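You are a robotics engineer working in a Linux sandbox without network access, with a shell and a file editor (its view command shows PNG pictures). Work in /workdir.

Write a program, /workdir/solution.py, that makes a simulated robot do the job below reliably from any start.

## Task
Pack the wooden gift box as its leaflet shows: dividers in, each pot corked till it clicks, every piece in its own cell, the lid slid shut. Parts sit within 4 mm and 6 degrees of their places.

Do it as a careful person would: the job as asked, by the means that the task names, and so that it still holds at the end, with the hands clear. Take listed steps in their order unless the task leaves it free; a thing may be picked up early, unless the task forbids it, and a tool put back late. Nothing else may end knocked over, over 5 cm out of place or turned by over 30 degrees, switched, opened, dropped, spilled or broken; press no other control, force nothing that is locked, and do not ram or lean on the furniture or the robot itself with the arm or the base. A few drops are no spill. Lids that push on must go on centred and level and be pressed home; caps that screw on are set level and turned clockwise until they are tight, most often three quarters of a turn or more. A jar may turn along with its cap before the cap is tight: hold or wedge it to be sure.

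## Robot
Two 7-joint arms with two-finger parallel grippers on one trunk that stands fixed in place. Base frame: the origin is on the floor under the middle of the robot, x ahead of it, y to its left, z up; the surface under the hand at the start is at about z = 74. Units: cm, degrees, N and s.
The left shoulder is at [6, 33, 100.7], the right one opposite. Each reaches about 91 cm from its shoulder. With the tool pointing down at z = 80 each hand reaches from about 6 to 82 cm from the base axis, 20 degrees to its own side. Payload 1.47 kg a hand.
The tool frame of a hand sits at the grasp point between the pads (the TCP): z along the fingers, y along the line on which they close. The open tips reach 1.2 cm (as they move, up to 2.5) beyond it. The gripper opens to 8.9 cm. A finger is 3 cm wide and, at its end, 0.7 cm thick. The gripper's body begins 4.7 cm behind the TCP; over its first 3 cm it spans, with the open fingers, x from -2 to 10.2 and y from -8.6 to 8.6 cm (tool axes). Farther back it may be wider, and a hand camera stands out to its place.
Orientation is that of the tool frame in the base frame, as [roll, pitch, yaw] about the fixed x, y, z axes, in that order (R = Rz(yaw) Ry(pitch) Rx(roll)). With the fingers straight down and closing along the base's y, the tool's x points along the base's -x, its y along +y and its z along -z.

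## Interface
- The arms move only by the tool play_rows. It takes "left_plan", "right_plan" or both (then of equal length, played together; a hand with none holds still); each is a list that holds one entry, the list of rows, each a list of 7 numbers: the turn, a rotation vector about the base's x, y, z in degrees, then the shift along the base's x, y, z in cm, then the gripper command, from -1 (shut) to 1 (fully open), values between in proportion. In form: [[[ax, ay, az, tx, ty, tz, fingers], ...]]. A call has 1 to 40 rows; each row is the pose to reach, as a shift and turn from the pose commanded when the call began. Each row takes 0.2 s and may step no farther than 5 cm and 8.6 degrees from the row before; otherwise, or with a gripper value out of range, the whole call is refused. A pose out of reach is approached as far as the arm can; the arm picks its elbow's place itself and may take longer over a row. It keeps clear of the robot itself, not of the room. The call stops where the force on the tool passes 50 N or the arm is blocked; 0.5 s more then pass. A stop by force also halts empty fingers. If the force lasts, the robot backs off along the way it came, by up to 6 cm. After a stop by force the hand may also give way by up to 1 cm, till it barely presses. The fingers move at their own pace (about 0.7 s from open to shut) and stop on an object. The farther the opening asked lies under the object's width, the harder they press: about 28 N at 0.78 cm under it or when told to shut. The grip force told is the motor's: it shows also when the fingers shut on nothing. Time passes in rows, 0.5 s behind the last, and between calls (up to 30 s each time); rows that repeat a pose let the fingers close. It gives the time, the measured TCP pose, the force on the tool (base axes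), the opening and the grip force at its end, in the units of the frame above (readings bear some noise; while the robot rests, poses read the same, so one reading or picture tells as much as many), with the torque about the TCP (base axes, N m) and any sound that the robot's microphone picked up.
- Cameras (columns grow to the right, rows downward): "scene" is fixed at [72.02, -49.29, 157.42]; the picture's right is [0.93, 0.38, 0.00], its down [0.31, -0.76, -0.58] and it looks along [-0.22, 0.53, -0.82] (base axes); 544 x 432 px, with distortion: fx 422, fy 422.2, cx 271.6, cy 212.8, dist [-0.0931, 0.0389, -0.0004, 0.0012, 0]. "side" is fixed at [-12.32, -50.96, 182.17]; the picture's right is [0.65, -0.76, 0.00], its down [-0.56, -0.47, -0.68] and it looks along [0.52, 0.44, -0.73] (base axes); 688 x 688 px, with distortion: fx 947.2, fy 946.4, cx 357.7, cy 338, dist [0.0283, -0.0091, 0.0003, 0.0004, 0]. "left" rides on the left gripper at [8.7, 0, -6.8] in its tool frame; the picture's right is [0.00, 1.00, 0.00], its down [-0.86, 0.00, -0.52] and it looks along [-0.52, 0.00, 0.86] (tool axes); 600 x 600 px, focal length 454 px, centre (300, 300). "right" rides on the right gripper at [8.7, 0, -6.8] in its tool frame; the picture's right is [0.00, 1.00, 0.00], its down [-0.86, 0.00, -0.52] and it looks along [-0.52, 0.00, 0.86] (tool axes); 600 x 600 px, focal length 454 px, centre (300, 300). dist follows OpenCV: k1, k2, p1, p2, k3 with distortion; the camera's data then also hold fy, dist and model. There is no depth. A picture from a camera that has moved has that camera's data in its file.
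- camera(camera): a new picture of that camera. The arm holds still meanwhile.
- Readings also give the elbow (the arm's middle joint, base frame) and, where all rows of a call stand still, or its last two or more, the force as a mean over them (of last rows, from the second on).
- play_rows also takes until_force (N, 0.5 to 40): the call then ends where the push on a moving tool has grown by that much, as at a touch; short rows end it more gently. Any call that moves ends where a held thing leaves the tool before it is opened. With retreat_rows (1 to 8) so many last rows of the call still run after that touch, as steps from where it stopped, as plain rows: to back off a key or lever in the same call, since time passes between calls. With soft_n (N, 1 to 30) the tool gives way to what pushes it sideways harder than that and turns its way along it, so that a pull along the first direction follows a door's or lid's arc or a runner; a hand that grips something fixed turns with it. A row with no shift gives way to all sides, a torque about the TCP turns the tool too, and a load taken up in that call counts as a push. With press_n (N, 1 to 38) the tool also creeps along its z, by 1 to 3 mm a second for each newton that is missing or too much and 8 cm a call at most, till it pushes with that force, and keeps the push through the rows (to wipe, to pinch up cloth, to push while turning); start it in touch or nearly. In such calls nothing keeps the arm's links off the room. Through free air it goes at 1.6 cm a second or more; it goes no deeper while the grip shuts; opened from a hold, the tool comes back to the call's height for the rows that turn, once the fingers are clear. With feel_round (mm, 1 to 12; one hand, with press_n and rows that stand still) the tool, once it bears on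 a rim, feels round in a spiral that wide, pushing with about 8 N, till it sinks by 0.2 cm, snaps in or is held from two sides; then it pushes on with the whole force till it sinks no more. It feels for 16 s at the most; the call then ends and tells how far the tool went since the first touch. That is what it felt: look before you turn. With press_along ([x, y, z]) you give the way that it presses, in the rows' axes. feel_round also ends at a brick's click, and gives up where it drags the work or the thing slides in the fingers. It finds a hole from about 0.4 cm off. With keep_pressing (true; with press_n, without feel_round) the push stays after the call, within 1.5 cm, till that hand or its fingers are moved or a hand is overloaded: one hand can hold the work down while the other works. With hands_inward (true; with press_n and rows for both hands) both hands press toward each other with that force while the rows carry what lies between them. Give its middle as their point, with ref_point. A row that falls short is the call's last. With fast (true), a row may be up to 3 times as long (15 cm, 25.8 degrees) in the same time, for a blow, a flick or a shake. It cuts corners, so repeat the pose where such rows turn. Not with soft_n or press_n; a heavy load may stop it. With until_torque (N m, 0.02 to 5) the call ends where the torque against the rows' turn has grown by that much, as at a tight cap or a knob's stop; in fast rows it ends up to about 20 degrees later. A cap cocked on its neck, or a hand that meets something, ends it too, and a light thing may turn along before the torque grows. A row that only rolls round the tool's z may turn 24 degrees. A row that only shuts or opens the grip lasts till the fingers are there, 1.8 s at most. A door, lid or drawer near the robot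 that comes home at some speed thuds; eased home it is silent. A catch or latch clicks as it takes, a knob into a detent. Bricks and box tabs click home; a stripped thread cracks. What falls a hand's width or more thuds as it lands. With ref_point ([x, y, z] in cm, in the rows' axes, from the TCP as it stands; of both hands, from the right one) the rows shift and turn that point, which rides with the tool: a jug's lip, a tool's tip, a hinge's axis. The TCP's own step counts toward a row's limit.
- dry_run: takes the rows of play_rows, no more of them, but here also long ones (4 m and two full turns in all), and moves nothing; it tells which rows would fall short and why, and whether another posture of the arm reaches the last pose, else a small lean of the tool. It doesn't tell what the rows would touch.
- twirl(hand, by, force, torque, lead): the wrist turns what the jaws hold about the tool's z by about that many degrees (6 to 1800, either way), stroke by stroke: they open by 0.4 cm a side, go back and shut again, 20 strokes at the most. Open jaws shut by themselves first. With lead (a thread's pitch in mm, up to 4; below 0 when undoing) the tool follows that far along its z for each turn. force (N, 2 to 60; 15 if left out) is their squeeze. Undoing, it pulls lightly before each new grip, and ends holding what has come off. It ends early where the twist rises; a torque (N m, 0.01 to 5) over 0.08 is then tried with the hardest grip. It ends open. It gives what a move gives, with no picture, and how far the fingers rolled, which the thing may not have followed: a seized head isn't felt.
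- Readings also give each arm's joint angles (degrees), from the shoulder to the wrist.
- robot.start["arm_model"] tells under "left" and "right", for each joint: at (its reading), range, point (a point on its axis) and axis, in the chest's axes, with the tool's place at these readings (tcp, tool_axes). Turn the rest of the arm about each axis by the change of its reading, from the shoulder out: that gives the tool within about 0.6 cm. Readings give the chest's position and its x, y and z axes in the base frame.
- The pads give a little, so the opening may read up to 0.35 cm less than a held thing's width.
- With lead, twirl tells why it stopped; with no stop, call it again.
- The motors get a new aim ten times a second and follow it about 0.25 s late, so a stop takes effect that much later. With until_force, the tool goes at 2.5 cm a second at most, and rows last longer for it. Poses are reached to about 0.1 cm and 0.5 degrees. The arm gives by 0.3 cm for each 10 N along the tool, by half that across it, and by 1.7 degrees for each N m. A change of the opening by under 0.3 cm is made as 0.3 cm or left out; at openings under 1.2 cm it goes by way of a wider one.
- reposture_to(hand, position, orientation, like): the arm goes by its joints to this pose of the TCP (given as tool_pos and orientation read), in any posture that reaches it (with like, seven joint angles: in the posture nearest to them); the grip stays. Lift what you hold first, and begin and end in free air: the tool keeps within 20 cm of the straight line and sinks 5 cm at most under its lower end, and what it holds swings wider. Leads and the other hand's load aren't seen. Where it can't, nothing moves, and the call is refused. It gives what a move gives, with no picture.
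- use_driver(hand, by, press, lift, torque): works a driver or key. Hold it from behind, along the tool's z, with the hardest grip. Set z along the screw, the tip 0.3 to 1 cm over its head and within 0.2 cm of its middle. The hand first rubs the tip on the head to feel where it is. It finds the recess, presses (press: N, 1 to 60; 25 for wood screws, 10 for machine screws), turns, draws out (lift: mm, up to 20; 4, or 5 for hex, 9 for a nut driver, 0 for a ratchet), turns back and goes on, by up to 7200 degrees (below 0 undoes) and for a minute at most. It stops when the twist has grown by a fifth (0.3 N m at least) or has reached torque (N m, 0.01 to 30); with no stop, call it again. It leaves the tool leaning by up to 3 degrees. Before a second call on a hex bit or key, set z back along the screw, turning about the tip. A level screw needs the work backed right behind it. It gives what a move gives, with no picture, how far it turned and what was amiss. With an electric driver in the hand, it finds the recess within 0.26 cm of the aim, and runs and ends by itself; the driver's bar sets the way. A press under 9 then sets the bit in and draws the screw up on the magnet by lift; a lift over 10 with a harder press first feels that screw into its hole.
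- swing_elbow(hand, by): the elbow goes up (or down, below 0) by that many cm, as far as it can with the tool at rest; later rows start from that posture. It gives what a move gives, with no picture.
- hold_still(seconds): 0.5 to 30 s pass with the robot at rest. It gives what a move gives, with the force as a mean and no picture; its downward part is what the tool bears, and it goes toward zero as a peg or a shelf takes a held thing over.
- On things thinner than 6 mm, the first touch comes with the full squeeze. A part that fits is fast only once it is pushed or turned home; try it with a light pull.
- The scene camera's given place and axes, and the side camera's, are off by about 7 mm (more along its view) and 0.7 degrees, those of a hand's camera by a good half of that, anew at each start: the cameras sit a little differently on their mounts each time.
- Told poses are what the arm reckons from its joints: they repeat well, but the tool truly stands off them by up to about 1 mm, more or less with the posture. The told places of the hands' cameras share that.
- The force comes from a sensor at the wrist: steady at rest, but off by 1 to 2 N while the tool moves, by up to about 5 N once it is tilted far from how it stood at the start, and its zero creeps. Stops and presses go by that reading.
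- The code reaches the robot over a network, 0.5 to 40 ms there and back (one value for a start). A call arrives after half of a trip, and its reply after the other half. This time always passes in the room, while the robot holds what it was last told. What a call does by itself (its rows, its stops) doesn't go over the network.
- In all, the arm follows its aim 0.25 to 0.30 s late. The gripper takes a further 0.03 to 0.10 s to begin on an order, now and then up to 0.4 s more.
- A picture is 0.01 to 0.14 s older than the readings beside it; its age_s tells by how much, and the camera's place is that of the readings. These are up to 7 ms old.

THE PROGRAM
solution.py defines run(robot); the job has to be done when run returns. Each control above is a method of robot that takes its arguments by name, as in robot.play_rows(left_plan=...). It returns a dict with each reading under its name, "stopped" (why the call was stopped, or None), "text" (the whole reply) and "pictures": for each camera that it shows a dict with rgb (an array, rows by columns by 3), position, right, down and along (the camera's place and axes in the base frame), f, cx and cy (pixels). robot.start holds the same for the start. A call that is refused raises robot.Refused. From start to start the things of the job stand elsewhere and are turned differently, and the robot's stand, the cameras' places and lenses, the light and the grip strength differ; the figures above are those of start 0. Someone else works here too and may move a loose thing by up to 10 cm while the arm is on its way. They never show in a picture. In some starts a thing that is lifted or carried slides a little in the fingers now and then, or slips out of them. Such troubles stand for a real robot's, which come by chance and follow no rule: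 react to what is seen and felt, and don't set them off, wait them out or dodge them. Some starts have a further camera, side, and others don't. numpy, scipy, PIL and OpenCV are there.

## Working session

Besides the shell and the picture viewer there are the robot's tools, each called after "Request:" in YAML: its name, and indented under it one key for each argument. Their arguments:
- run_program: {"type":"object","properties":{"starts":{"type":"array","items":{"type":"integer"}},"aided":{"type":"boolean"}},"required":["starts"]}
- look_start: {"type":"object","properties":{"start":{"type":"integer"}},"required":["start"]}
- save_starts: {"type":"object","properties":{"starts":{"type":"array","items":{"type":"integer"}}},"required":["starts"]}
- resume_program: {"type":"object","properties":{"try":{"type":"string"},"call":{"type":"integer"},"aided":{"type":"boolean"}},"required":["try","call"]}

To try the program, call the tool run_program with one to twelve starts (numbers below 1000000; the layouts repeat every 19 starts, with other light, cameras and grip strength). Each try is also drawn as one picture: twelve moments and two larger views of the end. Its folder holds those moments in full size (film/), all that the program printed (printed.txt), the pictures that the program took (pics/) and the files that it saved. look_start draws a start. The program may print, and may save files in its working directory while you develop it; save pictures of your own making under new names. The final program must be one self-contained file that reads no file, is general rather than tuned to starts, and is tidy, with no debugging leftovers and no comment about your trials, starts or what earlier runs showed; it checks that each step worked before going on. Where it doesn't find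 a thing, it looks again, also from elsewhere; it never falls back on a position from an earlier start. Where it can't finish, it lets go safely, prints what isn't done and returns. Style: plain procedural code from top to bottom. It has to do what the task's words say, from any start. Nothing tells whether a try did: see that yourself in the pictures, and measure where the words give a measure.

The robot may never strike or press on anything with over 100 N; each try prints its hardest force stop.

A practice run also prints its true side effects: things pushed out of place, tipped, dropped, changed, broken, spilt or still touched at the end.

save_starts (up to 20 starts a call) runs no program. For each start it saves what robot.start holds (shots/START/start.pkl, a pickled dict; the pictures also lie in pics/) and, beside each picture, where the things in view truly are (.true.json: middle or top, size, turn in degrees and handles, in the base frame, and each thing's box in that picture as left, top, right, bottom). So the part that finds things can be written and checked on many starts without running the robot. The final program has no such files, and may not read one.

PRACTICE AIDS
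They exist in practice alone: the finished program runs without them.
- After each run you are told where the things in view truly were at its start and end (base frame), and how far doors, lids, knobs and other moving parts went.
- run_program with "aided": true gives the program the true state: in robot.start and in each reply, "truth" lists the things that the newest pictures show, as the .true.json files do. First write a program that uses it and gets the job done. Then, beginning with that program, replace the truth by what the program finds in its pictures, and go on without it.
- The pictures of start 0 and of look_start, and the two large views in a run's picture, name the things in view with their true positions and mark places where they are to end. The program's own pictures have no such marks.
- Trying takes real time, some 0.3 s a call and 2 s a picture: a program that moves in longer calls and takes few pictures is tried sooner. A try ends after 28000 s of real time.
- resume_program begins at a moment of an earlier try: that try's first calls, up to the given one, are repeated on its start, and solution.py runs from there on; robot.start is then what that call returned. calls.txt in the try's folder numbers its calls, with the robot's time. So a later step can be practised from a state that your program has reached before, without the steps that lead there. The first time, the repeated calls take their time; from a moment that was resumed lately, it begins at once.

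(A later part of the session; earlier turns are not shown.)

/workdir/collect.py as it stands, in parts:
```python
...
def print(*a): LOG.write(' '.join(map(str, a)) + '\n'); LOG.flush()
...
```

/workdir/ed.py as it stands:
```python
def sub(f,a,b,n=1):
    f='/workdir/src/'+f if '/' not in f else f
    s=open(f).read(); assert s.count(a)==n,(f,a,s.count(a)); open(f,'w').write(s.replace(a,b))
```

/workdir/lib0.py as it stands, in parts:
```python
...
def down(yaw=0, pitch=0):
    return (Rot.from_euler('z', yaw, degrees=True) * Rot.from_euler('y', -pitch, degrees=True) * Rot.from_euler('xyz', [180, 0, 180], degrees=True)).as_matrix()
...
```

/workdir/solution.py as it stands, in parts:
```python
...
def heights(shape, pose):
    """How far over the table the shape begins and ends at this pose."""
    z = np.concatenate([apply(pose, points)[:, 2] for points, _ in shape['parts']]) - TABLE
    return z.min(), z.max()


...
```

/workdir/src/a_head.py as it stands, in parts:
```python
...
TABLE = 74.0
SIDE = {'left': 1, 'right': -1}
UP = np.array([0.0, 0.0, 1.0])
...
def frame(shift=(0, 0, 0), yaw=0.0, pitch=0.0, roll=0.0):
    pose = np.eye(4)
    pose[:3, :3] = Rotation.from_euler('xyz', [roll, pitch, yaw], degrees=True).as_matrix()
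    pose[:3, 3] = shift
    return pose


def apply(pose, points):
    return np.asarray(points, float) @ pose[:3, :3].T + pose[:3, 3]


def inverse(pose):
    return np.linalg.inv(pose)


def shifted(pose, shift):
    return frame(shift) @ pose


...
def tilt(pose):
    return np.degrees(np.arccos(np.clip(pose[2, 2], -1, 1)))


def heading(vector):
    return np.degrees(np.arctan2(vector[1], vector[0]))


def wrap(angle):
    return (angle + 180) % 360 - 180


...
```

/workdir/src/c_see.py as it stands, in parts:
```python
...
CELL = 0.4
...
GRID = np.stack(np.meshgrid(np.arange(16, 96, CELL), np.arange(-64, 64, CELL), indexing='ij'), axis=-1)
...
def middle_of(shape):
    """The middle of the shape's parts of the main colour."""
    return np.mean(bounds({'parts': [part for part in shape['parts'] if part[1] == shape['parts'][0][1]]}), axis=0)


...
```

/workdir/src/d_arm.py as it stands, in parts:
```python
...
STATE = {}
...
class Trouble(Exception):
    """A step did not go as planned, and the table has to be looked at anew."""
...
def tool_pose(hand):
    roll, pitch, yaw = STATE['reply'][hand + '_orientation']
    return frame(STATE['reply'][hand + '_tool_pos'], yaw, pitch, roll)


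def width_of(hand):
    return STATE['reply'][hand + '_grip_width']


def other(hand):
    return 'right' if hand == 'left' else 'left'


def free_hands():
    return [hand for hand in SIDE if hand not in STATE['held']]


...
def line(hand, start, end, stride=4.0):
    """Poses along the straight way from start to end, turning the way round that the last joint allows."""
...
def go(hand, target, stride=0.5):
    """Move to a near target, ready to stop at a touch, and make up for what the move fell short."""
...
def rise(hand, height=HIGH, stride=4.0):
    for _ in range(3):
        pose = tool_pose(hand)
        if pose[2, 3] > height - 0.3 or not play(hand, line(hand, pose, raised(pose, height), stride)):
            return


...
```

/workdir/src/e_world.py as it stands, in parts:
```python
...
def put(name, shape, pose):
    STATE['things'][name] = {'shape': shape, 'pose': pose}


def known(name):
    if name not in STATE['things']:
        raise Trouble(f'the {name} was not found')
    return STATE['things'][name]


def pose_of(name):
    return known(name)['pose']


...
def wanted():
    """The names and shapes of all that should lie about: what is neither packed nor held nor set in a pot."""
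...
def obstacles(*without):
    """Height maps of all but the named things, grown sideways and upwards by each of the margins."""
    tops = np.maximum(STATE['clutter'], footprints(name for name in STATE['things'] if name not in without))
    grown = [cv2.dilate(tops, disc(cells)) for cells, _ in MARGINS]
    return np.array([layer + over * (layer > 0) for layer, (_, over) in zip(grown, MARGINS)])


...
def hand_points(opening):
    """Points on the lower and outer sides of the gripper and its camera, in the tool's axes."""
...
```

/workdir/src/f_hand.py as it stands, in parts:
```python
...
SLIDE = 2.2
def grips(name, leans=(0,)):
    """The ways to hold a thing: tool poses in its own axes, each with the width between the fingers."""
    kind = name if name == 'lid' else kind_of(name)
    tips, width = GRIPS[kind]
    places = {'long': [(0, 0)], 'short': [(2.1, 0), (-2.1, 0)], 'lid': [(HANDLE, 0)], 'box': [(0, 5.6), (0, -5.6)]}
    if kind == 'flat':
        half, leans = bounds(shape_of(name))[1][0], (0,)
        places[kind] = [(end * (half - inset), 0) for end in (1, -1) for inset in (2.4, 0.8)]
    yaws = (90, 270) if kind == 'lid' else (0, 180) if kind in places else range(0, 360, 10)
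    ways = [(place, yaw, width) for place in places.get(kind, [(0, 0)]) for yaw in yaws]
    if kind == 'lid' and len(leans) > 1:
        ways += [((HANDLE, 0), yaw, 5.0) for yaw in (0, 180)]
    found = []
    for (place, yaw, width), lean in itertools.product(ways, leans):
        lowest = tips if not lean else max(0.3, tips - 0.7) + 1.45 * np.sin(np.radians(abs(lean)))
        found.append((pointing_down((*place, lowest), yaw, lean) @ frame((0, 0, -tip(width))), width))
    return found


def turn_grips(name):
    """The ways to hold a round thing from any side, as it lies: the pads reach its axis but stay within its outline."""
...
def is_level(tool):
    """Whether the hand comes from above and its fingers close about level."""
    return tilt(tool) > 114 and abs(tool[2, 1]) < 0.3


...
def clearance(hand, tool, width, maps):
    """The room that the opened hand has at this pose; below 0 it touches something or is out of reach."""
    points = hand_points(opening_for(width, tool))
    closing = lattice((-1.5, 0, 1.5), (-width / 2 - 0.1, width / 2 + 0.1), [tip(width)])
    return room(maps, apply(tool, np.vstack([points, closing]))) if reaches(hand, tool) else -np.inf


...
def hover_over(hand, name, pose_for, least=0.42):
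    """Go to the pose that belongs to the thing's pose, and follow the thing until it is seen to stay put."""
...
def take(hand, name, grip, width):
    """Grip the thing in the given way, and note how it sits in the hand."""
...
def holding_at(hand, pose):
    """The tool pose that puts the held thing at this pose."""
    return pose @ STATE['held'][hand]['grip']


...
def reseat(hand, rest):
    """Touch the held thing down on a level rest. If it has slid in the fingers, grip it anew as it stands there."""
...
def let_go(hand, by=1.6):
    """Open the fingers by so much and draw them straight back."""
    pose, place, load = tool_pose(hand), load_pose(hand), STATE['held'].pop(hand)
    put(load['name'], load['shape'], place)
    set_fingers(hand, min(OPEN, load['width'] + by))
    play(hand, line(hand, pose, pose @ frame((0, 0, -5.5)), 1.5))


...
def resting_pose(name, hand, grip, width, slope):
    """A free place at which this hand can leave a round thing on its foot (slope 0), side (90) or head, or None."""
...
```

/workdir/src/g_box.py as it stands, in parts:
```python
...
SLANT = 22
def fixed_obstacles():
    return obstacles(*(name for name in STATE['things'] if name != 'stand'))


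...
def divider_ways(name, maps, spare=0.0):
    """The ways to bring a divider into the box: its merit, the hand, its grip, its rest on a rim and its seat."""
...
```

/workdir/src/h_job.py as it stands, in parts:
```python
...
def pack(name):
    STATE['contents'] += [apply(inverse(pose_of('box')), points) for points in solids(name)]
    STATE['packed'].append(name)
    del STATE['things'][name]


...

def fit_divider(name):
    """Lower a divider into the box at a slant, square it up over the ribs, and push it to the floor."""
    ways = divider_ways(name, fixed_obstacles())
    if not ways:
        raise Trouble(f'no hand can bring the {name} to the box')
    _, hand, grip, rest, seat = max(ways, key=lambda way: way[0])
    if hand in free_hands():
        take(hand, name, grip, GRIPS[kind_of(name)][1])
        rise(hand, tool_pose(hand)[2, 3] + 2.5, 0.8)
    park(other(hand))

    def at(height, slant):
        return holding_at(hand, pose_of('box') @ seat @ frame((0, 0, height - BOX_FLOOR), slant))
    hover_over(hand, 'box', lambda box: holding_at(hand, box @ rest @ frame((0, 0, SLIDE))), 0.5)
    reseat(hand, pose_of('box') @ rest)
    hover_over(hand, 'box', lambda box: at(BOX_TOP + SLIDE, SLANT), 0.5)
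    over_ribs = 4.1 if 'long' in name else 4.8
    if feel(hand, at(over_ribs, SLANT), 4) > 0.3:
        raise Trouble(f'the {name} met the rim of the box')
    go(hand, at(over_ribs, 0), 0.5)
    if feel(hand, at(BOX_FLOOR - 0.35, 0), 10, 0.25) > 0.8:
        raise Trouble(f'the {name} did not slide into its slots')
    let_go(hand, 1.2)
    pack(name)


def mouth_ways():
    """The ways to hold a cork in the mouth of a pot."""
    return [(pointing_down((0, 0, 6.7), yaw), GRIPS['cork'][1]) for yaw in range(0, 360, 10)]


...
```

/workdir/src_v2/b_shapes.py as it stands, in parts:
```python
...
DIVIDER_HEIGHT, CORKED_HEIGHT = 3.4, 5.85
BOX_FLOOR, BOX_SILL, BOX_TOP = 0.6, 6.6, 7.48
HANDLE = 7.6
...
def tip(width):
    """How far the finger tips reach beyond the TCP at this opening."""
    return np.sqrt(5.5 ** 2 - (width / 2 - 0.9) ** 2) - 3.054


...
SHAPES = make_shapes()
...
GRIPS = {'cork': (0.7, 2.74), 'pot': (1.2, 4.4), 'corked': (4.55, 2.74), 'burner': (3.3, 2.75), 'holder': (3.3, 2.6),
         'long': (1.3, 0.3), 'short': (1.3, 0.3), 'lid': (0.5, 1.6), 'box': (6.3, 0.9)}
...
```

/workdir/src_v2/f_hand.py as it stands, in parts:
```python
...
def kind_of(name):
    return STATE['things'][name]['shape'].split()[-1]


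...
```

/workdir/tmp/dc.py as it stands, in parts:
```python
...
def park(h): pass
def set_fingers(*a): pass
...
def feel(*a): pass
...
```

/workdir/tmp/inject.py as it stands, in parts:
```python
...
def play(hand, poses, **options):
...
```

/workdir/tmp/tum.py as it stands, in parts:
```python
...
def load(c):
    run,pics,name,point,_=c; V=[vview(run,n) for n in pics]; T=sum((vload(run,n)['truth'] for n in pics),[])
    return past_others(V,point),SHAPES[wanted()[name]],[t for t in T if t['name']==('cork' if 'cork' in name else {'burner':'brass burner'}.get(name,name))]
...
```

```bash
cd /workdir && for r in 016_start12 016_start13; do echo == $r; grep -n "fit_divider" runs/$r/log.txt | head; n=$(grep -n "did not slide" runs/$r/log.txt | head -1 | cut -d: -f1); sed -n "$((n-32)),$((n+4))p" runs/$r/log.txt | cut -c1-230; done; cat tmp/divstat.py
```

```text
== 016_start12
107: 106.9 fit_divider long divider
188: 184.3 fit_divider long divider
225: 239.6 fit_divider first short divider
 251.8     fit ['short'] ([61.49 25.51 74.40 y-0.0 t0.0] 0.71) moved [ 0.02  0.   -0.01  0.  ] err [-0.01  0.01  0.  ] -0.0
 251.8     check_place . first short divider 0.60 0.30 -> 0.02
 251.8     travel left [59.39 25.51 82.39 y-180.0 t0.0]
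 254.3       . 148 play l 9  [59.38 25.52 87.05 y-179.9 t0.2] w 1.48 F [0.0, -0.2, 0.0] M [0.04, 0.02, 0.02] j [6, -2, 10]  
 257.1       . 149 play l 11 {'until_force': 12} [59.33 25.50 82.33 y-179.9 t0.3] w 1.48 F [0.3, -0.6, 0.3] M [0.09, 0.04, 0.01] j [6, -3, 10]  
 259.4     . 150 play l 9 {'until_force': 6.0} [59.40 25.51 78.06 y-179.9 t0.4] w 1.48 F [0.1, -0.3, -0.2] M [0.05, 0.01, 0.02] j [5, -4, 11]  
 259.4     feel left [59.39 25.51 78.09 y-180.0 t0.0] -> -0.03
 260.6     . 151 play l 1  [59.40 25.50 78.05 y-179.9 t0.4] w 0.29 F [0.1, -0.2, 0.0] M [0.04, 0.02, 0.02] j [5, -4, 11]  
 261.9   . 152 play l 4  [59.38 25.51 80.54 y-179.9 t0.4] w 0.29 F [0.6, -0.5, 0.2] M [0.08, 0.1, 0.0] j [5, -4, 11]  
 261.9   hover_over left box . 0.50
 261.9     travel left [64.07 10.45 87.34 y-207.8 t0.0]
 265.1       . 153 play l 13  [64.04 10.46 87.40 y-207.8 t0.4] w 0.29 F [0.4, -0.8, 0.1] M [0.12, 0.07, 0.02] j [12, -8, -2]  
 265.1     pic 38 left
 265.1     HELD short divider [ 0.03 -0.01  0.03] tilt 1 yaw -0.2
 265.1     fit ['box'] ([61.97 2.00 74.00 y-117.7 t0.0] 0.89) moved [ 0.1   0.02 -0.02  0.  ] err [-0.03 -0.    0.04] 0.3
 265.1     check_place . box -> 0.03
 265.1   reseat left [65.90 9.48 81.48 y-27.7 t0.0]
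 268.5     . 155 play l 14 {'until_force': 10} [64.17 10.44 85.15 y-207.7 t0.4] w 0.29 F [-2.3, 0.7, 7.9] M [0.2, 0.3, 0.01] j [12, -8, -2]  
 268.5     feel left [64.07 10.44 84.64 y-207.7 t0.0] 10 0.20 -> 0.51
 269.5     . 156 play l 2  [64.18 10.42 85.85 y-207.7 t0.4] w 0.29 F [0.8, -0.5, 0.5] M [0.07, 0.11, 0.01] j [12, -8, -2]  
 269.5   hover_over left box . 0.50
 269.5     travel left [61.15 4.55 87.34 y-185.7 t0.0]
 271.2       . 157 play l 6  [61.05 4.54 87.30 y-186.1 t0.0] w 0.29 F [0.6, -0.4, 0.5] M [0.06, 0.09, 0.02] j [9, -6, 25]  
 271.2     pic 39 left
 271.2     HELD short divider [0.09 0.01 0.14] tilt 2 yaw 0.1
 271.2     fit ['box'] ([61.99 1.99 74.00 y-117.8 t0.0] 0.88) moved [-0.08  0.01 -0.01  0.  ] err [-0.01 -0.01  0.04] 0.2
 271.2     check_place . box -> 0.03
 274.7   . 159 play l 14 {'until_force': 4} [61.22 4.60 82.42 y-185.6 t0.1] w 0.29 F [0.6, -0.6, 0.3] M [0.09, 0.09, 0.02] j [9, -7, 26]  
 274.7   feel left [61.16 4.54 82.46 y-185.8 t0.0] 4 -> -0.04
 277.0   . 160 play l 9 {'until_force': 12} [61.39 5.29 82.52 y-207.8 t0.0] w 0.31 F [1.2, 0.0, 0.1] M [-0.07, -0.16, 0.09] j [13, -10, 4]  
 279.4   . 161 play l 19 {'until_force': 10} [61.42 5.23 81.23 y-208.0 t0.3] w 0.29 F [0.8, -0.4, 0.6] M [-0.02, -0.1, 0.0] j [13, -10, 4] stopped in row 9 (left hand): the force on the tool changed  
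 279.4   feel left [61.39 5.30 77.91 y-207.8 t0.0] 10 0.25 -> 3.32
 279.4   TROUBLE the first short divider did not slide into its slots
 279.4 look_anew
 281.3   . 162 play l 7  [61.37 5.28 90.99 y-207.9 t0.5] w 0.29 F [0.1, -0.4, -2.7] M [0.14, 0.03, -0.01] j [14, -8, 3]  
 281.3   survey
 282.3     . 163 play l 2  [61.38 5.32 96.93 y-208.0 t0.4] w 0.29 F [0.7, -0.3, -2.9] M [0.13, 0.14, 0.01] j [14, -7, 3]  
== 016_start13
165: 172.8 fit_divider long divider
212: 216.9 fit_divider first short divider
 230.7     fit ['short'] ([66.51 10.49 74.40 y-0.0 t0.0] 0.57) moved [-0.    0.03 -0.02  0.  ] err [ 0.01 -0.01  0.  ] -0.0
 230.7     check_place . first short divider 0.60 0.30 -> 0.03
 230.7     travel left [64.41 10.50 82.39 y-180.0 t0.0]
 233.1       . 131 play l 9  [64.43 10.47 87.03 y-179.8 t0.3] w 1.48 F [-0.2, 0.2, -0.3] M [-0.02, -0.03, -0.02] j [7, -4, 24]  
 235.9       . 132 play l 11 {'until_force': 12} [64.39 10.53 82.33 y-180.0 t0.1] w 1.48 F [-0.1, 0.0, -0.1] M [0.01, -0.02, -0.01] j [7, -5, 24]  
 238.2     . 133 play l 9 {'until_force': 6.0} [64.42 10.46 78.14 y-180.0 t0.1] w 1.48 F [0.0, 0.1, -0.2] M [0.0, -0.01, -0.02] j [6, -5, 24]  
 238.2     feel left [64.41 10.50 78.09 y-180.0 t0.0] -> 0.05
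 239.1     . 134 play l 1  [64.42 10.47 78.14 y-180.0 t0.1] w 0.29 F [0.0, -0.2, -0.2] M [0.03, 0.0, -0.01] j [6, -5, 24]  
 240.4   . 135 play l 4  [64.41 10.49 80.58 y-180.0 t0.1] w 0.29 F [0.0, -0.1, -0.6] M [0.03, 0.01, -0.01] j [6, -5, 24]  
 240.4   hover_over left box . 0.50
 240.4     travel left [59.71 2.64 87.42 y-191.7 t0.0]
 243.0       . 136 play l 10  [59.70 2.58 87.44 y-191.8 t0.3] w 0.29 F [0.1, -0.5, -0.3] M [0.08, 0.02, -0.01] j [10, -7, 22]  
 243.0     pic 30 left
 243.0     HELD short divider [-0.05 -0.03  0.  ] tilt 0 yaw -0.2
 243.0     fit ['box'] ([60.05 -6.02 74.00 y-101.5 t0.0] 0.87) moved [0.15 0.02 0.04 0.  ] err [-0.05 -0.02  0.04] 0.5
 243.0     check_place . box -> 0.06
 243.0   reseat left [61.74 2.26 81.48 y-11.5 t0.0]
 246.4     . 138 play l 14 {'until_force': 10} [59.80 2.66 85.21 y-191.7 t0.2] w 0.29 F [-1.1, 0.7, 6.9] M [0.1, 0.23, -0.02] j [10, -7, 22]  
 246.4     feel left [59.70 2.68 84.72 y-191.5 t0.0] 10 0.20 -> 0.49
 247.5     . 139 play l 3  [59.71 2.71 85.94 y-191.7 t0.2] w 0.29 F [-0.1, -0.3, -0.2] M [0.05, -0.02, -0.01] j [10, -6, 22]  
 247.5   hover_over left box . 0.50
 247.5     travel left [58.53 -3.80 87.42 y-169.5 t0.0]
 249.2       . 140 play l 6  [58.49 -3.76 87.39 y-169.5 t0.0] w 0.29 F [0.0, 0.2, -0.3] M [-0.02, 0.0, -0.01] j [7, -5, 48]  
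 249.2     pic 31 left
 249.2     HELD short divider [-0.04  0.01 -0.05] tilt 0 yaw -0.5
 249.2     fit ['box'] ([60.07 -6.02 74.00 y-101.6 t0.0] 0.92) moved [-0.03  0.02  0.    0.  ] err [-0.03 -0.02  0.04] 0.4
 249.2     check_place . box -> 0.03
 252.6   . 142 play l 14 {'until_force': 4} [58.58 -3.80 82.56 y-169.6 t0.0] w 0.29 F [0.1, -0.1, 0.0] M [0.02, 0.01, -0.01] j [6, -5, 48]  
 252.6   feel left [58.56 -3.80 82.54 y-169.6 t0.0] 4 -> 0.02
 254.9   . 143 play l 9 {'until_force': 12} [58.63 -3.06 82.61 y-191.3 t0.2] w 0.32 F [-0.9, 1.4, 1.8] M [-0.04, -0.28, 0.08] j [10, -8, 28]  
 257.3   . 144 play l 19 {'until_force': 10} [58.59 -3.09 81.41 y-191.4 t0.3] w 0.29 F [-0.9, 0.4, 1.8] M [0.02, -0.15, 0.01] j [10, -9, 28] stopped in row 9 (left hand): the force on the tool changed  
 257.3   feel left [58.57 -3.00 77.99 y-191.6 t0.0] 10 0.25 -> 3.42
 257.3   TROUBLE the first short divider did not slide into its slots
 257.3 look_anew
 259.2   . 145 play l 7  [58.56 -3.03 90.97 y-191.5 t0.2] w 0.29 F [-0.3, -0.2, -0.5] M [0.05, -0.05, -0.01] j [11, -7, 27]  
 259.2   survey
 260.1     . 146 play l 2  [58.55 -3.09 96.95 y-191.5 t0.2] w 0.29 F [0.2, -0.2, -0.1] M [0.03, 0.02, -0.02] j [11, -7, 26]  
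import glob,re
for f in sorted(glob.glob('/workdir/runs/01[2-9]*/log.txt')+glob.glob('/workdir/runs/02*/log.txt')):
    L=open(f).read().splitlines(); name=''
    for i,l in enumerate(L):
        if 'fit_divider' in l: name=l.split('fit_divider ')[1]
        if re.search(r'feel .* 10 0.25 ->',l) and 'short' in name:
            j=max(k for k in range(i) if re.search(r'feel .*\] 4 ->',L[k]))
            sq=[x for x in L[j+1:i-1]]; held=[x for x in L[:j] if 'HELD' in x][-1]; fit=[x for x in L[:j] if "fit ['box']" in x][-1]
            g=lambda x: re.search(r'w (\S+) F (\[.*?\]) M (\[.*?\])',x).groups()
            w,F,M=g(sq[-1]); 
            print(f.split('/')[3][:12].ljust(12),name[0],l.split()[-1],len(sq),w,M.replace(' ',''),held.split('divider')[1].replace('  ',' '),fit.split('err')[1].replace('  ',' '))
```

```bash
cd /workdir && cat build.py mk.sh; ls runs/016_start13 | head -8; grep -n "^14[1-4]" runs/016_start13/calls.txt | cut -c1-200; cat > tmp/exp1.py <<'EOF'

def load_state(robot, path):
    st = pickle.load(open(path, 'rb'))
    STATE.update(st['state'] if 'state' in st else st); STATE.update(robot=robot, reply=robot.start)
def tell(robot, hand, names):
    r = robot.camera(camera='scene'); T = r.get('truth') or []
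    b = [t for t in T if t['name'] == 'gift box'][0]; B = frame((*b['centre'][:2], TABLE), b['yaw'])
    out = [f"box {b['centre']} {b['yaw']}"]
    for t in T:
        if t['name'] in names and np.linalg.norm(np.array(t['centre'][:2]) - b['centre'][:2]) < 6:
            out.append(f"{t['name'][:5]} {apply(inverse(B), t['centre'])} y{wrap(t['yaw']-b['yaw']):.1f} t{t['tilt']}")
    R = STATE['reply']
    print(*out, 'w', width_of(hand), R[hand + '_wrist_force'], R[hand + '_moment'])
def run(robot):
    load_state(robot, '/workdir/runs/016_start13/v031.pkl'); hand = 'left'
    tell(robot, hand, ['short divider', 'long divider'])
    target = frame((58.57, -3.00, 82.54), -191.6, 180)
    for pose in line(hand, tool_pose(hand), target, 0.5):
        play(hand, [pose]); tell(robot, hand, ['short divider'])
    for k in range(4):
        play(hand, [shifted(tool_pose(hand), -0.4 * UP)], until_force=10); tell(robot, hand, ['short divider'])
EOF
python3 build.py tmp/exp1.py
```

```text
import glob, sys, re
s = ''.join(open(f).read() for f in sorted(glob.glob('/workdir/src/[a-w]_*.py')))
s = re.sub(r'\n{4,}', '\n\n\n', s).rstrip() + '\n'
if 'final' not in sys.argv:
    have = lambda names: [n for n in names.split() if f'def {n}(' in s]
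    s += f"\nDEV_ENTER = {have('take set_down shift_thing fit_divider fit_piece fit_lid cork press_cork let_go set_aside survey travel check_box hover_over stand_up recover reseat plan_drag hold_box_down look_anew note_tumbled note_in_box seek_flat note_divider right_divider lift_out hand_over draw_clear start_lid')}\nDEV_LEAVE = {have('calibrate feel check_place lid_in_grooves resting_pose')}\n" + open('/workdir/src/x_dev.py').read()
    for f in sys.argv[1:]: s += open(f).read()
compile(s, 'solution.py', 'exec'); open('/workdir/solution.py', 'w').write(s); print(len(s.splitlines()), 'lines')
#!/bin/bash
# mk.sh "kinds" p rowmin rowmax seed  -> dev build with injected drops
echo "KINDS='$1'.split(); P_DROP=$2; ROWS=($3,$4); SEED='$5'" > /workdir/tmp/inj_cfg.py
cd /workdir && python3 build.py tmp/inj_cfg.py tmp/inject.py $6
calls.txt
end.pkl
film
film.png
log.txt
pics
printed.txt
s016.pkl
141:141 249.2 s camera
142:142 252.6 s play_rows
143:143 254.9 s play_rows
144:144 257.3 s play_rows
2031 lines
```

Request:
resume_program:
  try: "016_start13"
  call: 142
  aided: true

```text
start 13: the program ran to its end; ended at 262 s after 25 calls; force stops 0; side effects: gift divider1 is still touched; picture: runs/017_start13/film.png
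truly, at the start (base frame, cm): gift box middle [66.6, -5.3, 77.7], turned -102.0 degrees; long divider middle [66.5, 14.1, 76.1], turned 0.0 degrees; short divider middle [66.5, 10.5, 76.1], turned 0.0 degrees; short divider middle [66.5, 6.9, 76.1], turned 0.0 degrees; red pot middle [47.6, 5.4, 76.2], turned -105.0 degrees; green pot middle [45.1, 15.5, 76.2], turned -154.0 degrees; purple pot middle [55.0, -26.7, 76.2], turned -57.0 degrees; yellow pot middle [55.1, -34.9, 76.2], turned -115.0 degrees; brass burner middle [51.5, -6.1, 76.8], turned 65.0 degrees; match holder middle [47.6, -19.5, 76.8], turned -26.0 degrees; sliding lid middle [70.0, -34.9, 75.0], turned 0.0 degrees; cork middle [64.8, -21.9, 75.0], turned -87.0 degrees; cork middle [47.7, -33.9, 75.0], turned -71.0 degrees; cork middle [54.2, -13.7, 75.0], turned -173.0 degrees; cork middle [49.3, -41.3, 75.0], turned -172.0 degrees; sandal packet middle [53.5, 25.5, 75.1], turned -87.0 degrees
truly, at the end (base frame, cm): gift box middle [59.8, -6.0, 77.7], turned -108.0 degrees; long divider middle [59.8, -6.0, 76.3], turned 72.0 degrees; short divider middle [60.6, -3.6, 79.3], turned -12.0 degrees; short divider middle [66.5, 6.9, 76.1], turned 0.0 degrees; red pot middle [47.6, 5.4, 76.2], turned -105.0 degrees; green pot middle [45.1, 15.5, 76.2], turned -154.0 degrees; purple pot middle [55.0, -26.7, 76.2], turned -57.0 degrees; yellow pot middle [55.1, -34.9, 76.2], turned -115.0 degrees; brass burner middle [48.1, -3.3, 76.8], turned 68.0 degrees; match holder middle [47.6, -19.5, 76.8], turned -26.0 degrees; sliding lid middle [70.0, -34.9, 75.0], turned 0.0 degrees; cork middle [64.8, -21.9, 75.0], turned -87.0 degrees; cork middle [47.7, -33.9, 75.0], turned -71.0 degrees; cork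 middle [54.6, -19.1, 75.0], turned -173.0 degrees; cork middle [49.3, -41.3, 75.0], turned -172.0 degrees; gift box leaflet middle [86.6, 0.4, 87.3], turned -90.0 degrees
truly, parts that move: mailer front wall turns from 90 (shut) to 0 (open) degrees: 0 at the start, 0 to 0 on the way, 0 at the end
box [60.1, -6.0, 77.7] -102.0 long  [0.  0.  2.3] y-180.0 t0 short [-2.65 -0.05  6.4 ] y112.0 t3 w 0.29 [0.1, -0.1, 0.0] [0.02, 0.01, -0.01]
box [60.1, -6.0, 77.7] -102.0 short [-2.67  0.05  6.4 ] y110.0 t3 w 0.29 [-0.1, -0.3, -0.5] [0.05, -0.01, -0.01]
box [60.1, -6.0, 77.7] -102.0 short [-2.65 -0.05  6.3 ] y107.0 t3 w 0.29 [-0.1, 0.1, -0.4] [0.0, -0.02, -0.01]
box [60.1, -6.0, 77.7] -102.0 short [-2.67  0.05  6.3 ] y104.0 t3 w 0.29 [0.0, 0.0, -0.3] [0.01, 0.0, -0.02]
box [60.1, -6.0, 77.7] -102.0 short [-2.55 -0.03  6.4 ] y101.0 t3 w 0.29 [-0.4, -0.2, -0.2] [0.04, -0.06, -0.02]
box [60.1, -6.0, 77.7] -102.0 short [-2.67  0.05  6.3 ] y99.0 t3 w 0.29 [-0.2, 0.2, -0.3] [-0.01, -0.02, -0.02]
box [60.1, -6.0, 77.7] -102.0 short [-2.67  0.05  6.3 ] y96.0 t3 w 0.29 [0.3, -0.1, -0.3] [0.02, -0.08, 0.01]
box [59.9, -6.0, 77.8] -105.0 short [-2.69  0.    6.4 ] y96.0 t3 w 0.32 [-0.5, -0.1, 0.0] [-0.02, -0.21, 0.09]
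box [59.8, -6.0, 77.8] -108.0 short [-2.62 -0.01  6.3 ] y96.0 t3 w 0.32 [0.0, 1.0, 0.8] [-0.05, -0.27, 0.13]
box [59.8, -6.0, 77.7] -108.0 short [-2.62 -0.01  6.1 ] y96.0 t3 w 0.32 [0.3, -0.1, 3.8] [0.0, -0.23, 0.04]
box [59.8, -6.0, 77.7] -108.0 short [-2.62 -0.01  5.7 ] y96.0 t2 w 0.29 [0.4, 0.1, 2.3] [-0.07, -0.15, 0.01]
box [59.8, -6.0, 77.7] -108.0 short [-2.62 -0.01  5.4 ] y96.0 t1 w 0.29 [-0.1, -0.3, 3.5] [-0.02, -0.27, -0.03]
box [59.8, -6.0, 77.7] -108.0 short [-2.53  0.02  5.3 ] y96.0 t0 w 0.29 [-2.3, 1.0, 7.6] [-0.04, -0.28, 0.02]
```

```bash
cd /workdir; for k in short long; do echo $k; cat runs/01[0-6]*/log.txt | grep "HELD $k" | sed 's/.*tilt \([0-9]*\).*/\1/' | sort -n | uniq -c | tr '\n' ';'; echo; done; cat runs/01[0-6]*/log.txt | grep "HELD short" | grep -v "tilt [01] " | cut -c1-100 | head -20; echo; cat runs/01[0-6]*/log.txt | grep "HELD long" | grep -v "tilt [01] " | cut -c1-100 | head
```

```text
short
    105 0;     20 1;      3 2;      4 3;      6 27;     12 28;      3 29;      3 30;      2 31;      3 90;      1 91;
long
     73 0;     12 1;      2 3;      1 4;      1 9;      1 11;      4 14;      5 28;      3 30;      7 31;      1 32;
 146.5     HELD short divider [-0.06 -0.08  0.29] tilt 3 yaw -0.2
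 182.4     HELD short divider [-0.11  0.11  0.06] tilt 31 yaw -0.9
 185.2     HELD short divider [-0.48  0.18  0.19] tilt 28 yaw -1.0
 188.0     HELD short divider [-0.53  0.13  0.04] tilt 28 yaw -0.8
 190.3     HELD short divider [-0.52  0.02  0.08] tilt 28 yaw -1.0
 220.1     HELD short divider [-0.5   0.1   0.16] tilt 28 yaw -1.0
 222.7     HELD short divider [-0.51  0.22  0.05] tilt 28 yaw -0.8
 225.0     HELD short divider [-0.54  0.19  0.03] tilt 28 yaw -0.9
 227.4     HELD short divider [-0.51  0.1   0.06] tilt 28 yaw -0.7
 268.8     HELD short divider [-0.54  0.16  0.18] tilt 3 yaw -0.5
 209.5     HELD short divider [0.01 0.04 0.2 ] tilt 3 yaw -0.4
 276.5     HELD short divider [0.07 0.03 0.09] tilt 2 yaw -0.2
 176.7     HELD short divider [0.01 0.05 0.22] tilt 2 yaw -0.1
 430.5     HELD short divider [ 0.02 -0.07  0.22] tilt 3 yaw -0.1
 302.4     HELD short divider [0.51 0.01 0.17] tilt 28 yaw 0.1
 305.3     HELD short divider [ 0.45 -0.06  0.21] tilt 28 yaw 0.2
 271.2     HELD short divider [0.09 0.01 0.14] tilt 2 yaw 0.1
 285.6     HELD short divider [0.09 0.   0.15] tilt 29 yaw 0.0
 288.5     HELD short divider [ 0.07 -0.01  0.13] tilt 29 yaw -0.1
 291.2     HELD short divider [0.06 0.02 0.15] tilt 29 yaw -0.1

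 132.0     HELD long divider [0.02 0.02 0.01] tilt 32 yaw 0.1
 134.8     HELD long divider [ 0.08 -0.06  0.04] tilt 31 yaw 0.0
 137.5     HELD long divider [ 0.   -0.04  0.02] tilt 31 yaw 0.0
 139.8     HELD long divider [ 0.04  0.01 -0.02] tilt 31 yaw 0.0
 110.7     HELD long divider [ 6.   -0.    2.28] tilt 14 yaw -0.2
 113.6     HELD long divider [6.03 0.08 2.28] tilt 14 yaw 0.1
 116.4     HELD long divider [5.95 0.09 2.3 ] tilt 14 yaw 0.1
 118.9     HELD long divider [5.93 0.01 2.3 ] tilt 14 yaw 0.1
 160.8     HELD long divider [6.11 0.06 1.67] tilt 11 yaw -0.1
 184.9     HELD long divider [ 6.23 -0.03 -0.17] tilt 31 yaw -0.1
```

```bash
cd /workdir && python3 - <<'EOF'
exec(open('ed.py').read())
s=open('src/h_job.py').read()
a=s.index('def fit_divider(name):'); b=s.index('def mouth_ways():')
new='''def start_divider(hand, name, rest, seat):
    """Lower the held divider into the box at a slant, square it up, and lead it into its slots. Returns if it is in."""
    def at(height, slant):
        return holding_at(hand, pose_of('box') @ seat @ frame((0, 0, height - BOX_FLOOR), slant))
    hover_over(hand, 'box', lambda box: holding_at(hand, box @ rest @ frame((0, 0, SLIDE))), 0.5)
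    reseat(hand, pose_of('box') @ rest)
    hover_over(hand, 'box', lambda box: at(BOX_TOP + SLIDE, SLANT), 0.5)
    over_ribs, lowest = (4.1, BOX_FLOOR) if 'long' in name else (4.8, DIVIDER_TOP - GRIPS['short'][0] + 0.15)
    if feel(hand, at(over_ribs, SLANT), 4) > 0.3:
        return False
    twist = STATE['reply'][hand + '_moment'][2]
    go(hand, at(over_ribs, 0))
    jammed = abs(STATE['reply'][hand + '_moment'][2] - twist) > 0.05
    if not jammed and lowest + feel(hand, at(lowest, 0), 6, 0.25) < RIB_TOP - 0.2:
        return True
    go(hand, at(over_ribs, 0))
    go(hand, at(over_ribs, SLANT))
    return False


def fit_divider(name):
    """Set a divider into its slots, and press on its top to feel that it is right down."""
    ways = divider_ways(name, fixed_obstacles())
    if not ways:
        raise Trouble(f'no hand can bring the {name} to the box')
    _, hand, grip, rest, seat = max(ways, key=lambda way: way[0])
    if hand in free_hands():
        take(hand, name, grip, GRIPS[kind_of(name)][1])
        rise(hand, tool_pose(hand)[2, 3] + 2.5, 0.8)
    park(other(hand))
    if not any(start_divider(hand, name, rest, seat) for _ in range(4)):
        raise Trouble(f'the {name} did not enter its slots')
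    let_go(hand, 1.2)
    set_fingers(hand, 0)
    on_top = shifted(tool_pose(hand), (TABLE + DIVIDER_TOP + tip(0) - tool_pose(hand)[2, 3]) * UP)
    if feel(hand, shifted(on_top, -0.5 * UP), 10, 0.25) > 0.75:
        raise Trouble(f'the {name} does not go right down')
    rise(hand, TABLE + BOX_TOP + 4, 1.5)
    put(name, wanted()[name], pose_of('box') @ seat)
    pack(name)


'''
open('src/h_job.py','w').write(s[:a]+new+s[b:])
sub('b_shapes.py',"BOX_FLOOR, BOX_SILL, BOX_TOP = 0.6, 6.6, 7.48","BOX_FLOOR, RIB_TOP, DIVIDER_TOP, BOX_SILL, BOX_TOP = 0.6, 3.3, 4.0, 6.6, 7.48")
sub('f_hand.py',"'short': [(2.1, 0), (-2.1, 0)]","'short': [(0, 0)]")
EOF
for r in 016_start0 016_start17; do echo == $r; grep -n -E "TROUBLE|THINGS|draw_clear|stand_up|TUMBLED|resting_pose|INJ" runs/$r/log.txt | cut -c1-200 | uniq -f2 | head -24; done; cat tmp/dc.py
```

```text
== 016_start0
69:  62.8     THINGS box:65,8,0.0,t0 stand:61,31,0.0,t0 long divider:61,34,0.4,t0 first short divider:61,31,0.4,t0 second short divider:61,27,0.4,t0 lid:65,-16,0.0,t0 red pot:41,29,0.0,t0 green pot:40
70:  62.8   stand_up red pot
71:  62.8   stand_up green pot
72:  62.8   stand_up burner
73:  62.8   stand_up match holder
74:  62.8   stand_up yellow pot
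75:  62.8   stand_up purple pot
76:  62.8   stand_up cork 1
77:  62.8   stand_up cork 2
78:  62.8   stand_up cork 3
79:  62.8   stand_up cork 4
273: 260.0         INJECT cork 3 row 9 [38.49 8.14 81.00 y-28.2 t0.0]
276: 265.6         TROUBLE the cork 3 slipped out of the fingers
322: 316.0       TUMBLED at [40.8 38.8 74.8] score 0.81 tilt 0 c [40.06 39.09 76.26] true green pot 0 err [-0.04 -0.01  0.06]
336: 337.1       TUMBLED at [46.4 44.4 76. ] score 0.38 tilt 64 c [46.14 46.03 75.68] true sandal packet 0 err [-2.36  0.53  0.58]
350: 357.7       TUMBLED at [35.2  1.6 74.8] score 0.74 tilt 178 c [35.25  1.6  75.13] true cork 180 err [-0.05  0.1   0.13]
351: 357.7     THINGS stand:61,31,0.0,t0 box:62,8,0.0,t0 lid:65,-16,0.0,t0 red pot:41,29,0.0,t0 burner:47,20,0.0,t0 match holder:49,-9,0.0,t0 yellow pot:71,23,0.0,t0 purple pot:49,6,0.0,t0 cork 1:53,-
352: 357.7   stand_up red pot
353: 357.7   stand_up burner
354: 357.7   stand_up match holder
355: 357.7   stand_up yellow pot
356: 357.7   stand_up purple pot
357: 357.7   stand_up cork 1
358: 357.7   stand_up cork 2
== 016_start17
69:  64.1     THINGS box:55,13,0.0,t0 stand:57,30,0.0,t0 long divider:57,34,0.4,t0 first short divider:57,30,0.4,t0 second short divider:57,27,0.4,t0 lid:58,-10,0.0,t0 red pot:44,33,0.0,t0 green pot:6
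70:  64.1   stand_up red pot
71:  64.1   stand_up green pot
72:  64.1   stand_up burner
73:  64.1   stand_up match holder
74:  64.1   stand_up yellow pot
75:  64.1   stand_up purple pot
76:  64.1   stand_up cork 1
77:  64.1   stand_up cork 2
78:  64.1   stand_up cork 3
79:  64.1   stand_up cork 4
200: 193.6       INJECT second short divider row 11 [55.02 12.21 83.68 y-5.4 t0.0]
203: 200.0       TROUBLE the second short divider slipped out of the fingers
249: 252.4       TUMBLED at [54.4 13.2 75.4] score 0.84 tilt 35 c [56.05 12.7  77.8 ] true short divider 99 err [ 0.05 -0.    0.  ]
251: 252.4     THINGS stand:57,30,0.0,t0 box:55,13,0.0,t0 lid:58,-10,0.0,t0 red pot:44,33,0.0,t0 green pot:67,25,0.0,t0 burner:43,-24,0.0,t0 match holder:35,-6,0.0,t0 yellow pot:42,17,0.0,t0 purple po
295: 311.3       TROUBLE the right arm found no way to its goal
330: 342.0     THINGS stand:57,30,0.0,t0 box:55,13,0.0,t0 lid:58,-10,0.0,t0 red pot:44,33,0.0,t0 green pot:67,25,0.0,t0 burner:43,-25,0.0,t0 match holder:35,-6,0.0,t0 yellow pot:42,17,0.0,t0 purple po
343: 367.0   TROUBLE the second short divider was put down to be gripped anew
389: 419.4       TUMBLED at [44.8  -6.4  74.15] score 0.91 tilt 4 c [44.86 -6.38 74.19] true short divider 90 err [-0.04  0.02  0.09]
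405: 441.4       TUMBLED at [34.8 27.6 74.8] score 0.9 tilt 0 c [34.52 28.44 76.25] true purple pot 0 err [ 0.02 -0.06  0.05]
406: 441.4     THINGS stand:57,30,0.0,t0 box:55,13,0.0,t0 lid:58,-10,0.0,t0 red pot:44,33,0.0,t0 green pot:67,25,0.0,t0 burner:43,-25,0.0,t0 match holder:35,-6,0.0,t0 yellow pot:42,17,0.0,t0 cork 1:39
438: 495.3   stand_up red pot
439: 495.3   stand_up green pot
440: 495.3   stand_up burner
exec(open('/workdir/dev.py').read())
name=sys.argv[1]
def park(h): pass
def set_fingers(*a): pass
def travel(h,p): print(h,p[:3,3],tilt(p))
def feel(*a): pass
def shift_thing(n,*a): print('shift',n)
def play(h,ps,**k): print(ps[-1][:3,3]-ps[0][:3,3], len(ps))
for f in sys.argv[2:]:
    STATE.update(pickle.load(open(f,'rb'))); t0=time.time()
    print([round(best_grip(h,name)[0],2) for h in SIDE]); print(draw_clear(name,grips(name)), time.time()-t0)
```

```bash
cd /workdir && sed -i "s/ stand_up recover/ recover/" build.py; for r in 016_start0 016_start17; do echo == $r; grep -n -E "TROUBLE|draw_clear|TUMBLED.*cork|INJ" runs/$r/log.txt | cut -c1-150 | tail -12; ls runs/$r/s*.pkl; done; cat > tmp/su.py <<'EOF'
exec(open('/workdir/dev.py').read())
name=sys.argv[1]
for f in sys.argv[2:]:
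    STATE.update(pickle.load(open(f,'rb'))); t0=time.time(); maps=obstacles(name)
    print(f, pose_of(name)[:3,3], tilt(pose_of(name)), len(turn_grips(name)), STATE['refused'] and [(h,p[:3,3]) for h,p in STATE['refused']])
    ways=[(clearance(hand,pose_of(name)@grip,width,maps),hand,grip,width) for hand in SIDE for grip,width in turn_grips(name)]
    ways.sort(key=lambda w:-w[0]); print([round(w[0],1) for w in ways[:40]])
    for w in ways[:12]:
        t=pose_of(name)@w[2]; print(round(w[0],1),w[1],round(180-tilt(t)),round(heading(t[:3,2])),round(heading(t[:3,1])-90),[resting_pose(name,*w[1:],s) is not None for s in (0,90,180)])
    m=maps[0]; img=cv2.applyColorMap(np.clip(m*25,0,255).astype(np.uint8),cv2.COLORMAP_JET)
    i,j=((pose_of(name)[:2,3]-GRID[0,0])/CELL).round().astype(int); cv2.circle(img,(j,i),3,(255,255,255),-1)
    cv2.imwrite('/workdir/tmp/o.png',cv2.resize(img[::-1,::-1],None,fx=3,fy=3,interpolation=cv2.INTER_NEAREST))
EOF
```

```text
== 016_start0
350: 357.7       TUMBLED at [35.2  1.6 74.8] score 0.74 tilt 178 c [35.25  1.6  75.13] true cork 180 err [-0.05  0.1   0.13]
1370: 357.7     draw_clear cork 3 .
1371: 357.7     TROUBLE the fingers cannot get at the cork 3
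1429: 457.8       TUMBLED at [35.2  1.6 74.8] score 0.73 tilt 178 c [35.26  1.61 75.13] true cork 180 err [-0.04  0.11  0.13]
2434: 457.8     draw_clear cork 3 .
2435: 457.8     TROUBLE the fingers cannot get at the cork 3
2493: 557.8       TUMBLED at [35.2  1.6 74.8] score 0.73 tilt 177 c [35.26  1.62 75.09] true cork 180 err [-0.04  0.12  0.09]
3504: 557.8     draw_clear cork 3 .
3505: 557.8     TROUBLE the fingers cannot get at the cork 3
3549: 637.6       TUMBLED at [35.2  1.6 74.8] score 0.74 tilt 180 c [35.28  1.61 75.1 ] true cork 180 err [-0.02  0.11  0.1 ]
4560: 637.6     draw_clear cork 3 .
4561: 637.6     TROUBLE the fingers cannot get at the cork 3
runs/016_start0/s016.pkl
runs/016_start0/s053.pkl
runs/016_start0/s069.pkl
runs/016_start0/s085.pkl
runs/016_start0/s097.pkl
== 016_start17
499: 538.1         TROUBLE the cork 4 slipped out of the fingers
559: 609.0       TUMBLED at [40.8 25.6 74.8] score 0.86 tilt 179 c [40.97 25.69 75.06] true cork 180 err [ 0.07 -0.01  0.06]
1300: 609.0     draw_clear cork 4 .
1308: 652.9     TROUBLE the cork 4 had to be drawn clear
1369: 726.4       TUMBLED at [39.2 25.6 74.8] score 0.86 tilt 179 c [39.16 25.61 75.07] true cork 180 err [-0.04 -0.09  0.07]
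2128: 726.4     draw_clear cork 4 .
2136: 772.1     TROUBLE the cork 4 had to be drawn clear
2197: 846.4       TUMBLED at [38.8 24.  74.8] score 0.84 tilt 179 c [38.84 23.8  75.07] true cork 180 err [ 0.04 -0.1   0.07]
2983: 846.4     draw_clear cork 4 .
2991: 892.5     TROUBLE the cork 4 had to be drawn clear
3850: 966.9     draw_clear cork 4 .
3858:1013.1     TROUBLE the cork 4 had to be drawn clear
runs/016_start17/s016.pkl
runs/016_start17/s038.pkl
runs/016_start17/s047.pkl
runs/016_start17/s063.pkl
runs/016_start17/s084.pkl
runs/016_start17/s100.pkl
runs/016_start17/s116.pkl
runs/016_start17/s132.pkl
```

```bash
cd /workdir && python3 tmp/su.py "cork 4" runs/016_start17/s084.pkl; python3 tmp/su.py "cork 3" runs/016_start0/s053.pkl
```

```text
runs/016_start17/s084.pkl [40.98 25.69 76.08] 179.99999914622634 216 [('right', array([48.29, -1.67, 92.67]))]
[np.float64(5.0), np.float64(5.0), np.float64(5.0), np.float64(4.0), np.float64(4.0), np.float64(4.0), np.float64(4.0), np.float64(4.0), np.float64(4.0), np.float64(4.0), np.float64(4.0), np.float64(4.0), np.float64(4.0), np.float64(3.0), np.float64(3.0), np.float64(3.0), np.float64(3.0), np.float64(3.0), np.float64(3.0), np.float64(3.0), np.float64(3.0), np.float64(3.0), np.float64(3.0), np.float64(3.0), np.float64(3.0), np.float64(3.0), np.float64(3.0), np.float64(3.0), np.float64(3.0), np.float64(3.0), np.float64(3.0), np.float64(3.0), np.float64(3.0), np.float64(3.0), np.float64(2.0), np.float64(2.0), np.float64(2.0), np.float64(2.0), np.float64(2.0), np.float64(2.0)]
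5.0 left 15 124 -56 [False, False, False]
5.0 right 15 124 -56 [False, False, False]
5.0 right 30 -11 -191 [False, False, False]
4.0 left 0 19 -56 [False, False, False]
4.0 left 15 109 -71 [False, False, False]
4.0 right 0 19 -56 [False, False, False]
4.0 right 15 109 -71 [False, False, False]
4.0 left 30 94 -86 [False, False, False]
4.0 left 15 -11 -191 [False, False, False]
4.0 right 30 94 -86 [False, False, False]
4.0 right 15 -11 -191 [False, False, False]
4.0 left 15 139 -41 [False, False, False]
runs/016_start0/s053.pkl [35.26  1.61 76.08] 180.0 216 []
[np.float64(-0.0), np.float64(-0.0), np.float64(-0.0), np.float64(-0.0), np.float64(-0.0), np.float64(-0.0), np.float64(-0.0), np.float64(-0.0), np.float64(-0.0), np.float64(-0.0), np.float64(-0.0), np.float64(-0.0), np.float64(-0.0), np.float64(-0.0), np.float64(-0.0), np.float64(-0.0), np.float64(-0.0), np.float64(-0.0), np.float64(-0.0), np.float64(-0.0), np.float64(-0.0), np.float64(-0.0), np.float64(-0.0), np.float64(-0.0), np.float64(-0.1), np.float64(-0.1), np.float64(-0.1), np.float64(-0.1), np.float64(-0.1), np.float64(-0.1), np.float64(-0.1), np.float64(-0.1), np.float64(-0.1), np.float64(-0.1), np.float64(-0.1), np.float64(-0.1), np.float64(-0.1), np.float64(-0.1), np.float64(-0.1), np.float64(-0.1)]
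-0.0 left 30 -171 9 [False, False, False]
-0.0 right 30 -171 9 [False, False, False]
-0.0 left 45 -171 9 [False, False, False]
-0.0 left 45 174 -6 [False, False, False]
-0.0 left 30 174 -6 [False, False, False]
-0.0 right 45 -171 9 [False, False, False]
-0.0 right 45 174 -6 [False, False, False]
-0.0 right 30 174 -6 [False, False, False]
-0.0 left 15 -171 9 [False, False, False]
-0.0 right 15 -171 9 [False, False, False]
-0.0 left 15 174 -6 [False, False, False]
-0.0 right 15 174 -6 [False, False, False]
```

```bash
cd /workdir && cat > tmp/su2.py <<'EOF'
exec(open('/workdir/dev.py').read())
name=sys.argv[1]
STATE.update(pickle.load(open(sys.argv[2],'rb'))); maps=obstacles(name)
shape=known(name)['shape']; seen={}
for grip,width in turn_grips(name):
    t=pose_of(name)@grip; lean=round((180-tilt(t))*np.sign(t[2,0] if abs(t[2,0])>1e-3 else 1))
    c=max(clearance(h,t,width,maps) for h in SIDE)
    if lean not in seen or c>seen[lean][0]: seen[lean]=(c,grip,width)
for lean,(c,grip,width) in sorted(seen.items()):
    out=[]
    for slope in (0,90,180):
        spin = (90 if slope == 90 and grip[2, 0] < 0 else 270) - heading(grip[:3, 1])
        rest = frame(pitch=slope) @ frame(-middle_of(SHAPES[shape]), spin)
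        rest = shifted(rest, -(heights(SHAPES[shape], rest)[0] + TABLE) * UP)
        t=rest@grip
        out.append((slope,bool(is_level(t)),round((180-tilt(t))*np.sign(t[2,0])),round(float(apply(t,hand_points(width))[:,2].min()),2),[resting_pose(name,h,grip,width,slope) is not None for h in SIDE]))
    print(lean,round(c,1),*[o for o in out if o[1]])
EOF
python3 tmp/su2.py "cork 4" runs/016_start17/s084.pkl;python3 tmp/su2.py "cork 3" runs/016_start0/s053.pkl
```

```text
-60 -0.3 (90, True, 30, 0.23, [False, False]) (180, True, -60, -3.78, [False, False])
-45 -0.1 (90, True, 45, 0.21, [False, False]) (180, True, -45, -0.92, [False, False])
-30 -0.0 (90, True, 60, 0.21, [False, False]) (180, True, -30, 0.2, [False, False])
-15 3.0 (180, True, -15, 0.22, [False, False])
0 4.0 (180, True, 0, 0.23, [False, False])
15 5.0 (180, True, 15, 0.22, [False, False])
30 5.0 (90, True, -60, -3.76, [False, False]) (180, True, 30, 0.2, [False, False])
45 2.0 (90, True, -45, -0.9, [False, False]) (180, True, 45, 0.19, [False, False])
60 -0.0 (90, True, -30, 0.23, [False, False]) (180, True, 60, 0.19, [False, False])
-60 -0.3 (90, True, 30, 0.23, [False, False]) (180, True, -60, -3.78, [False, False])
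-45 -0.1 (90, True, 45, 0.21, [False, False]) (180, True, -45, -0.92, [False, False])
-30 -0.1 (90, True, 60, 0.21, [False, False]) (180, True, -30, 0.2, [False, False])
-15 -0.0 (180, True, -15, 0.22, [False, False])
0 -0.1 (180, True, 0, 0.23, [False, False])
15 -0.0 (180, True, 15, 0.22, [False, False])
30 -0.0 (90, True, -60, -3.76, [False, False]) (180, True, 30, 0.2, [False, False])
45 -0.0 (90, True, -45, -0.9, [False, False]) (180, True, 45, 0.19, [False, False])
60 -0.1 (90, True, -30, 0.23, [False, False]) (180, True, 60, 0.19, [False, False])
```

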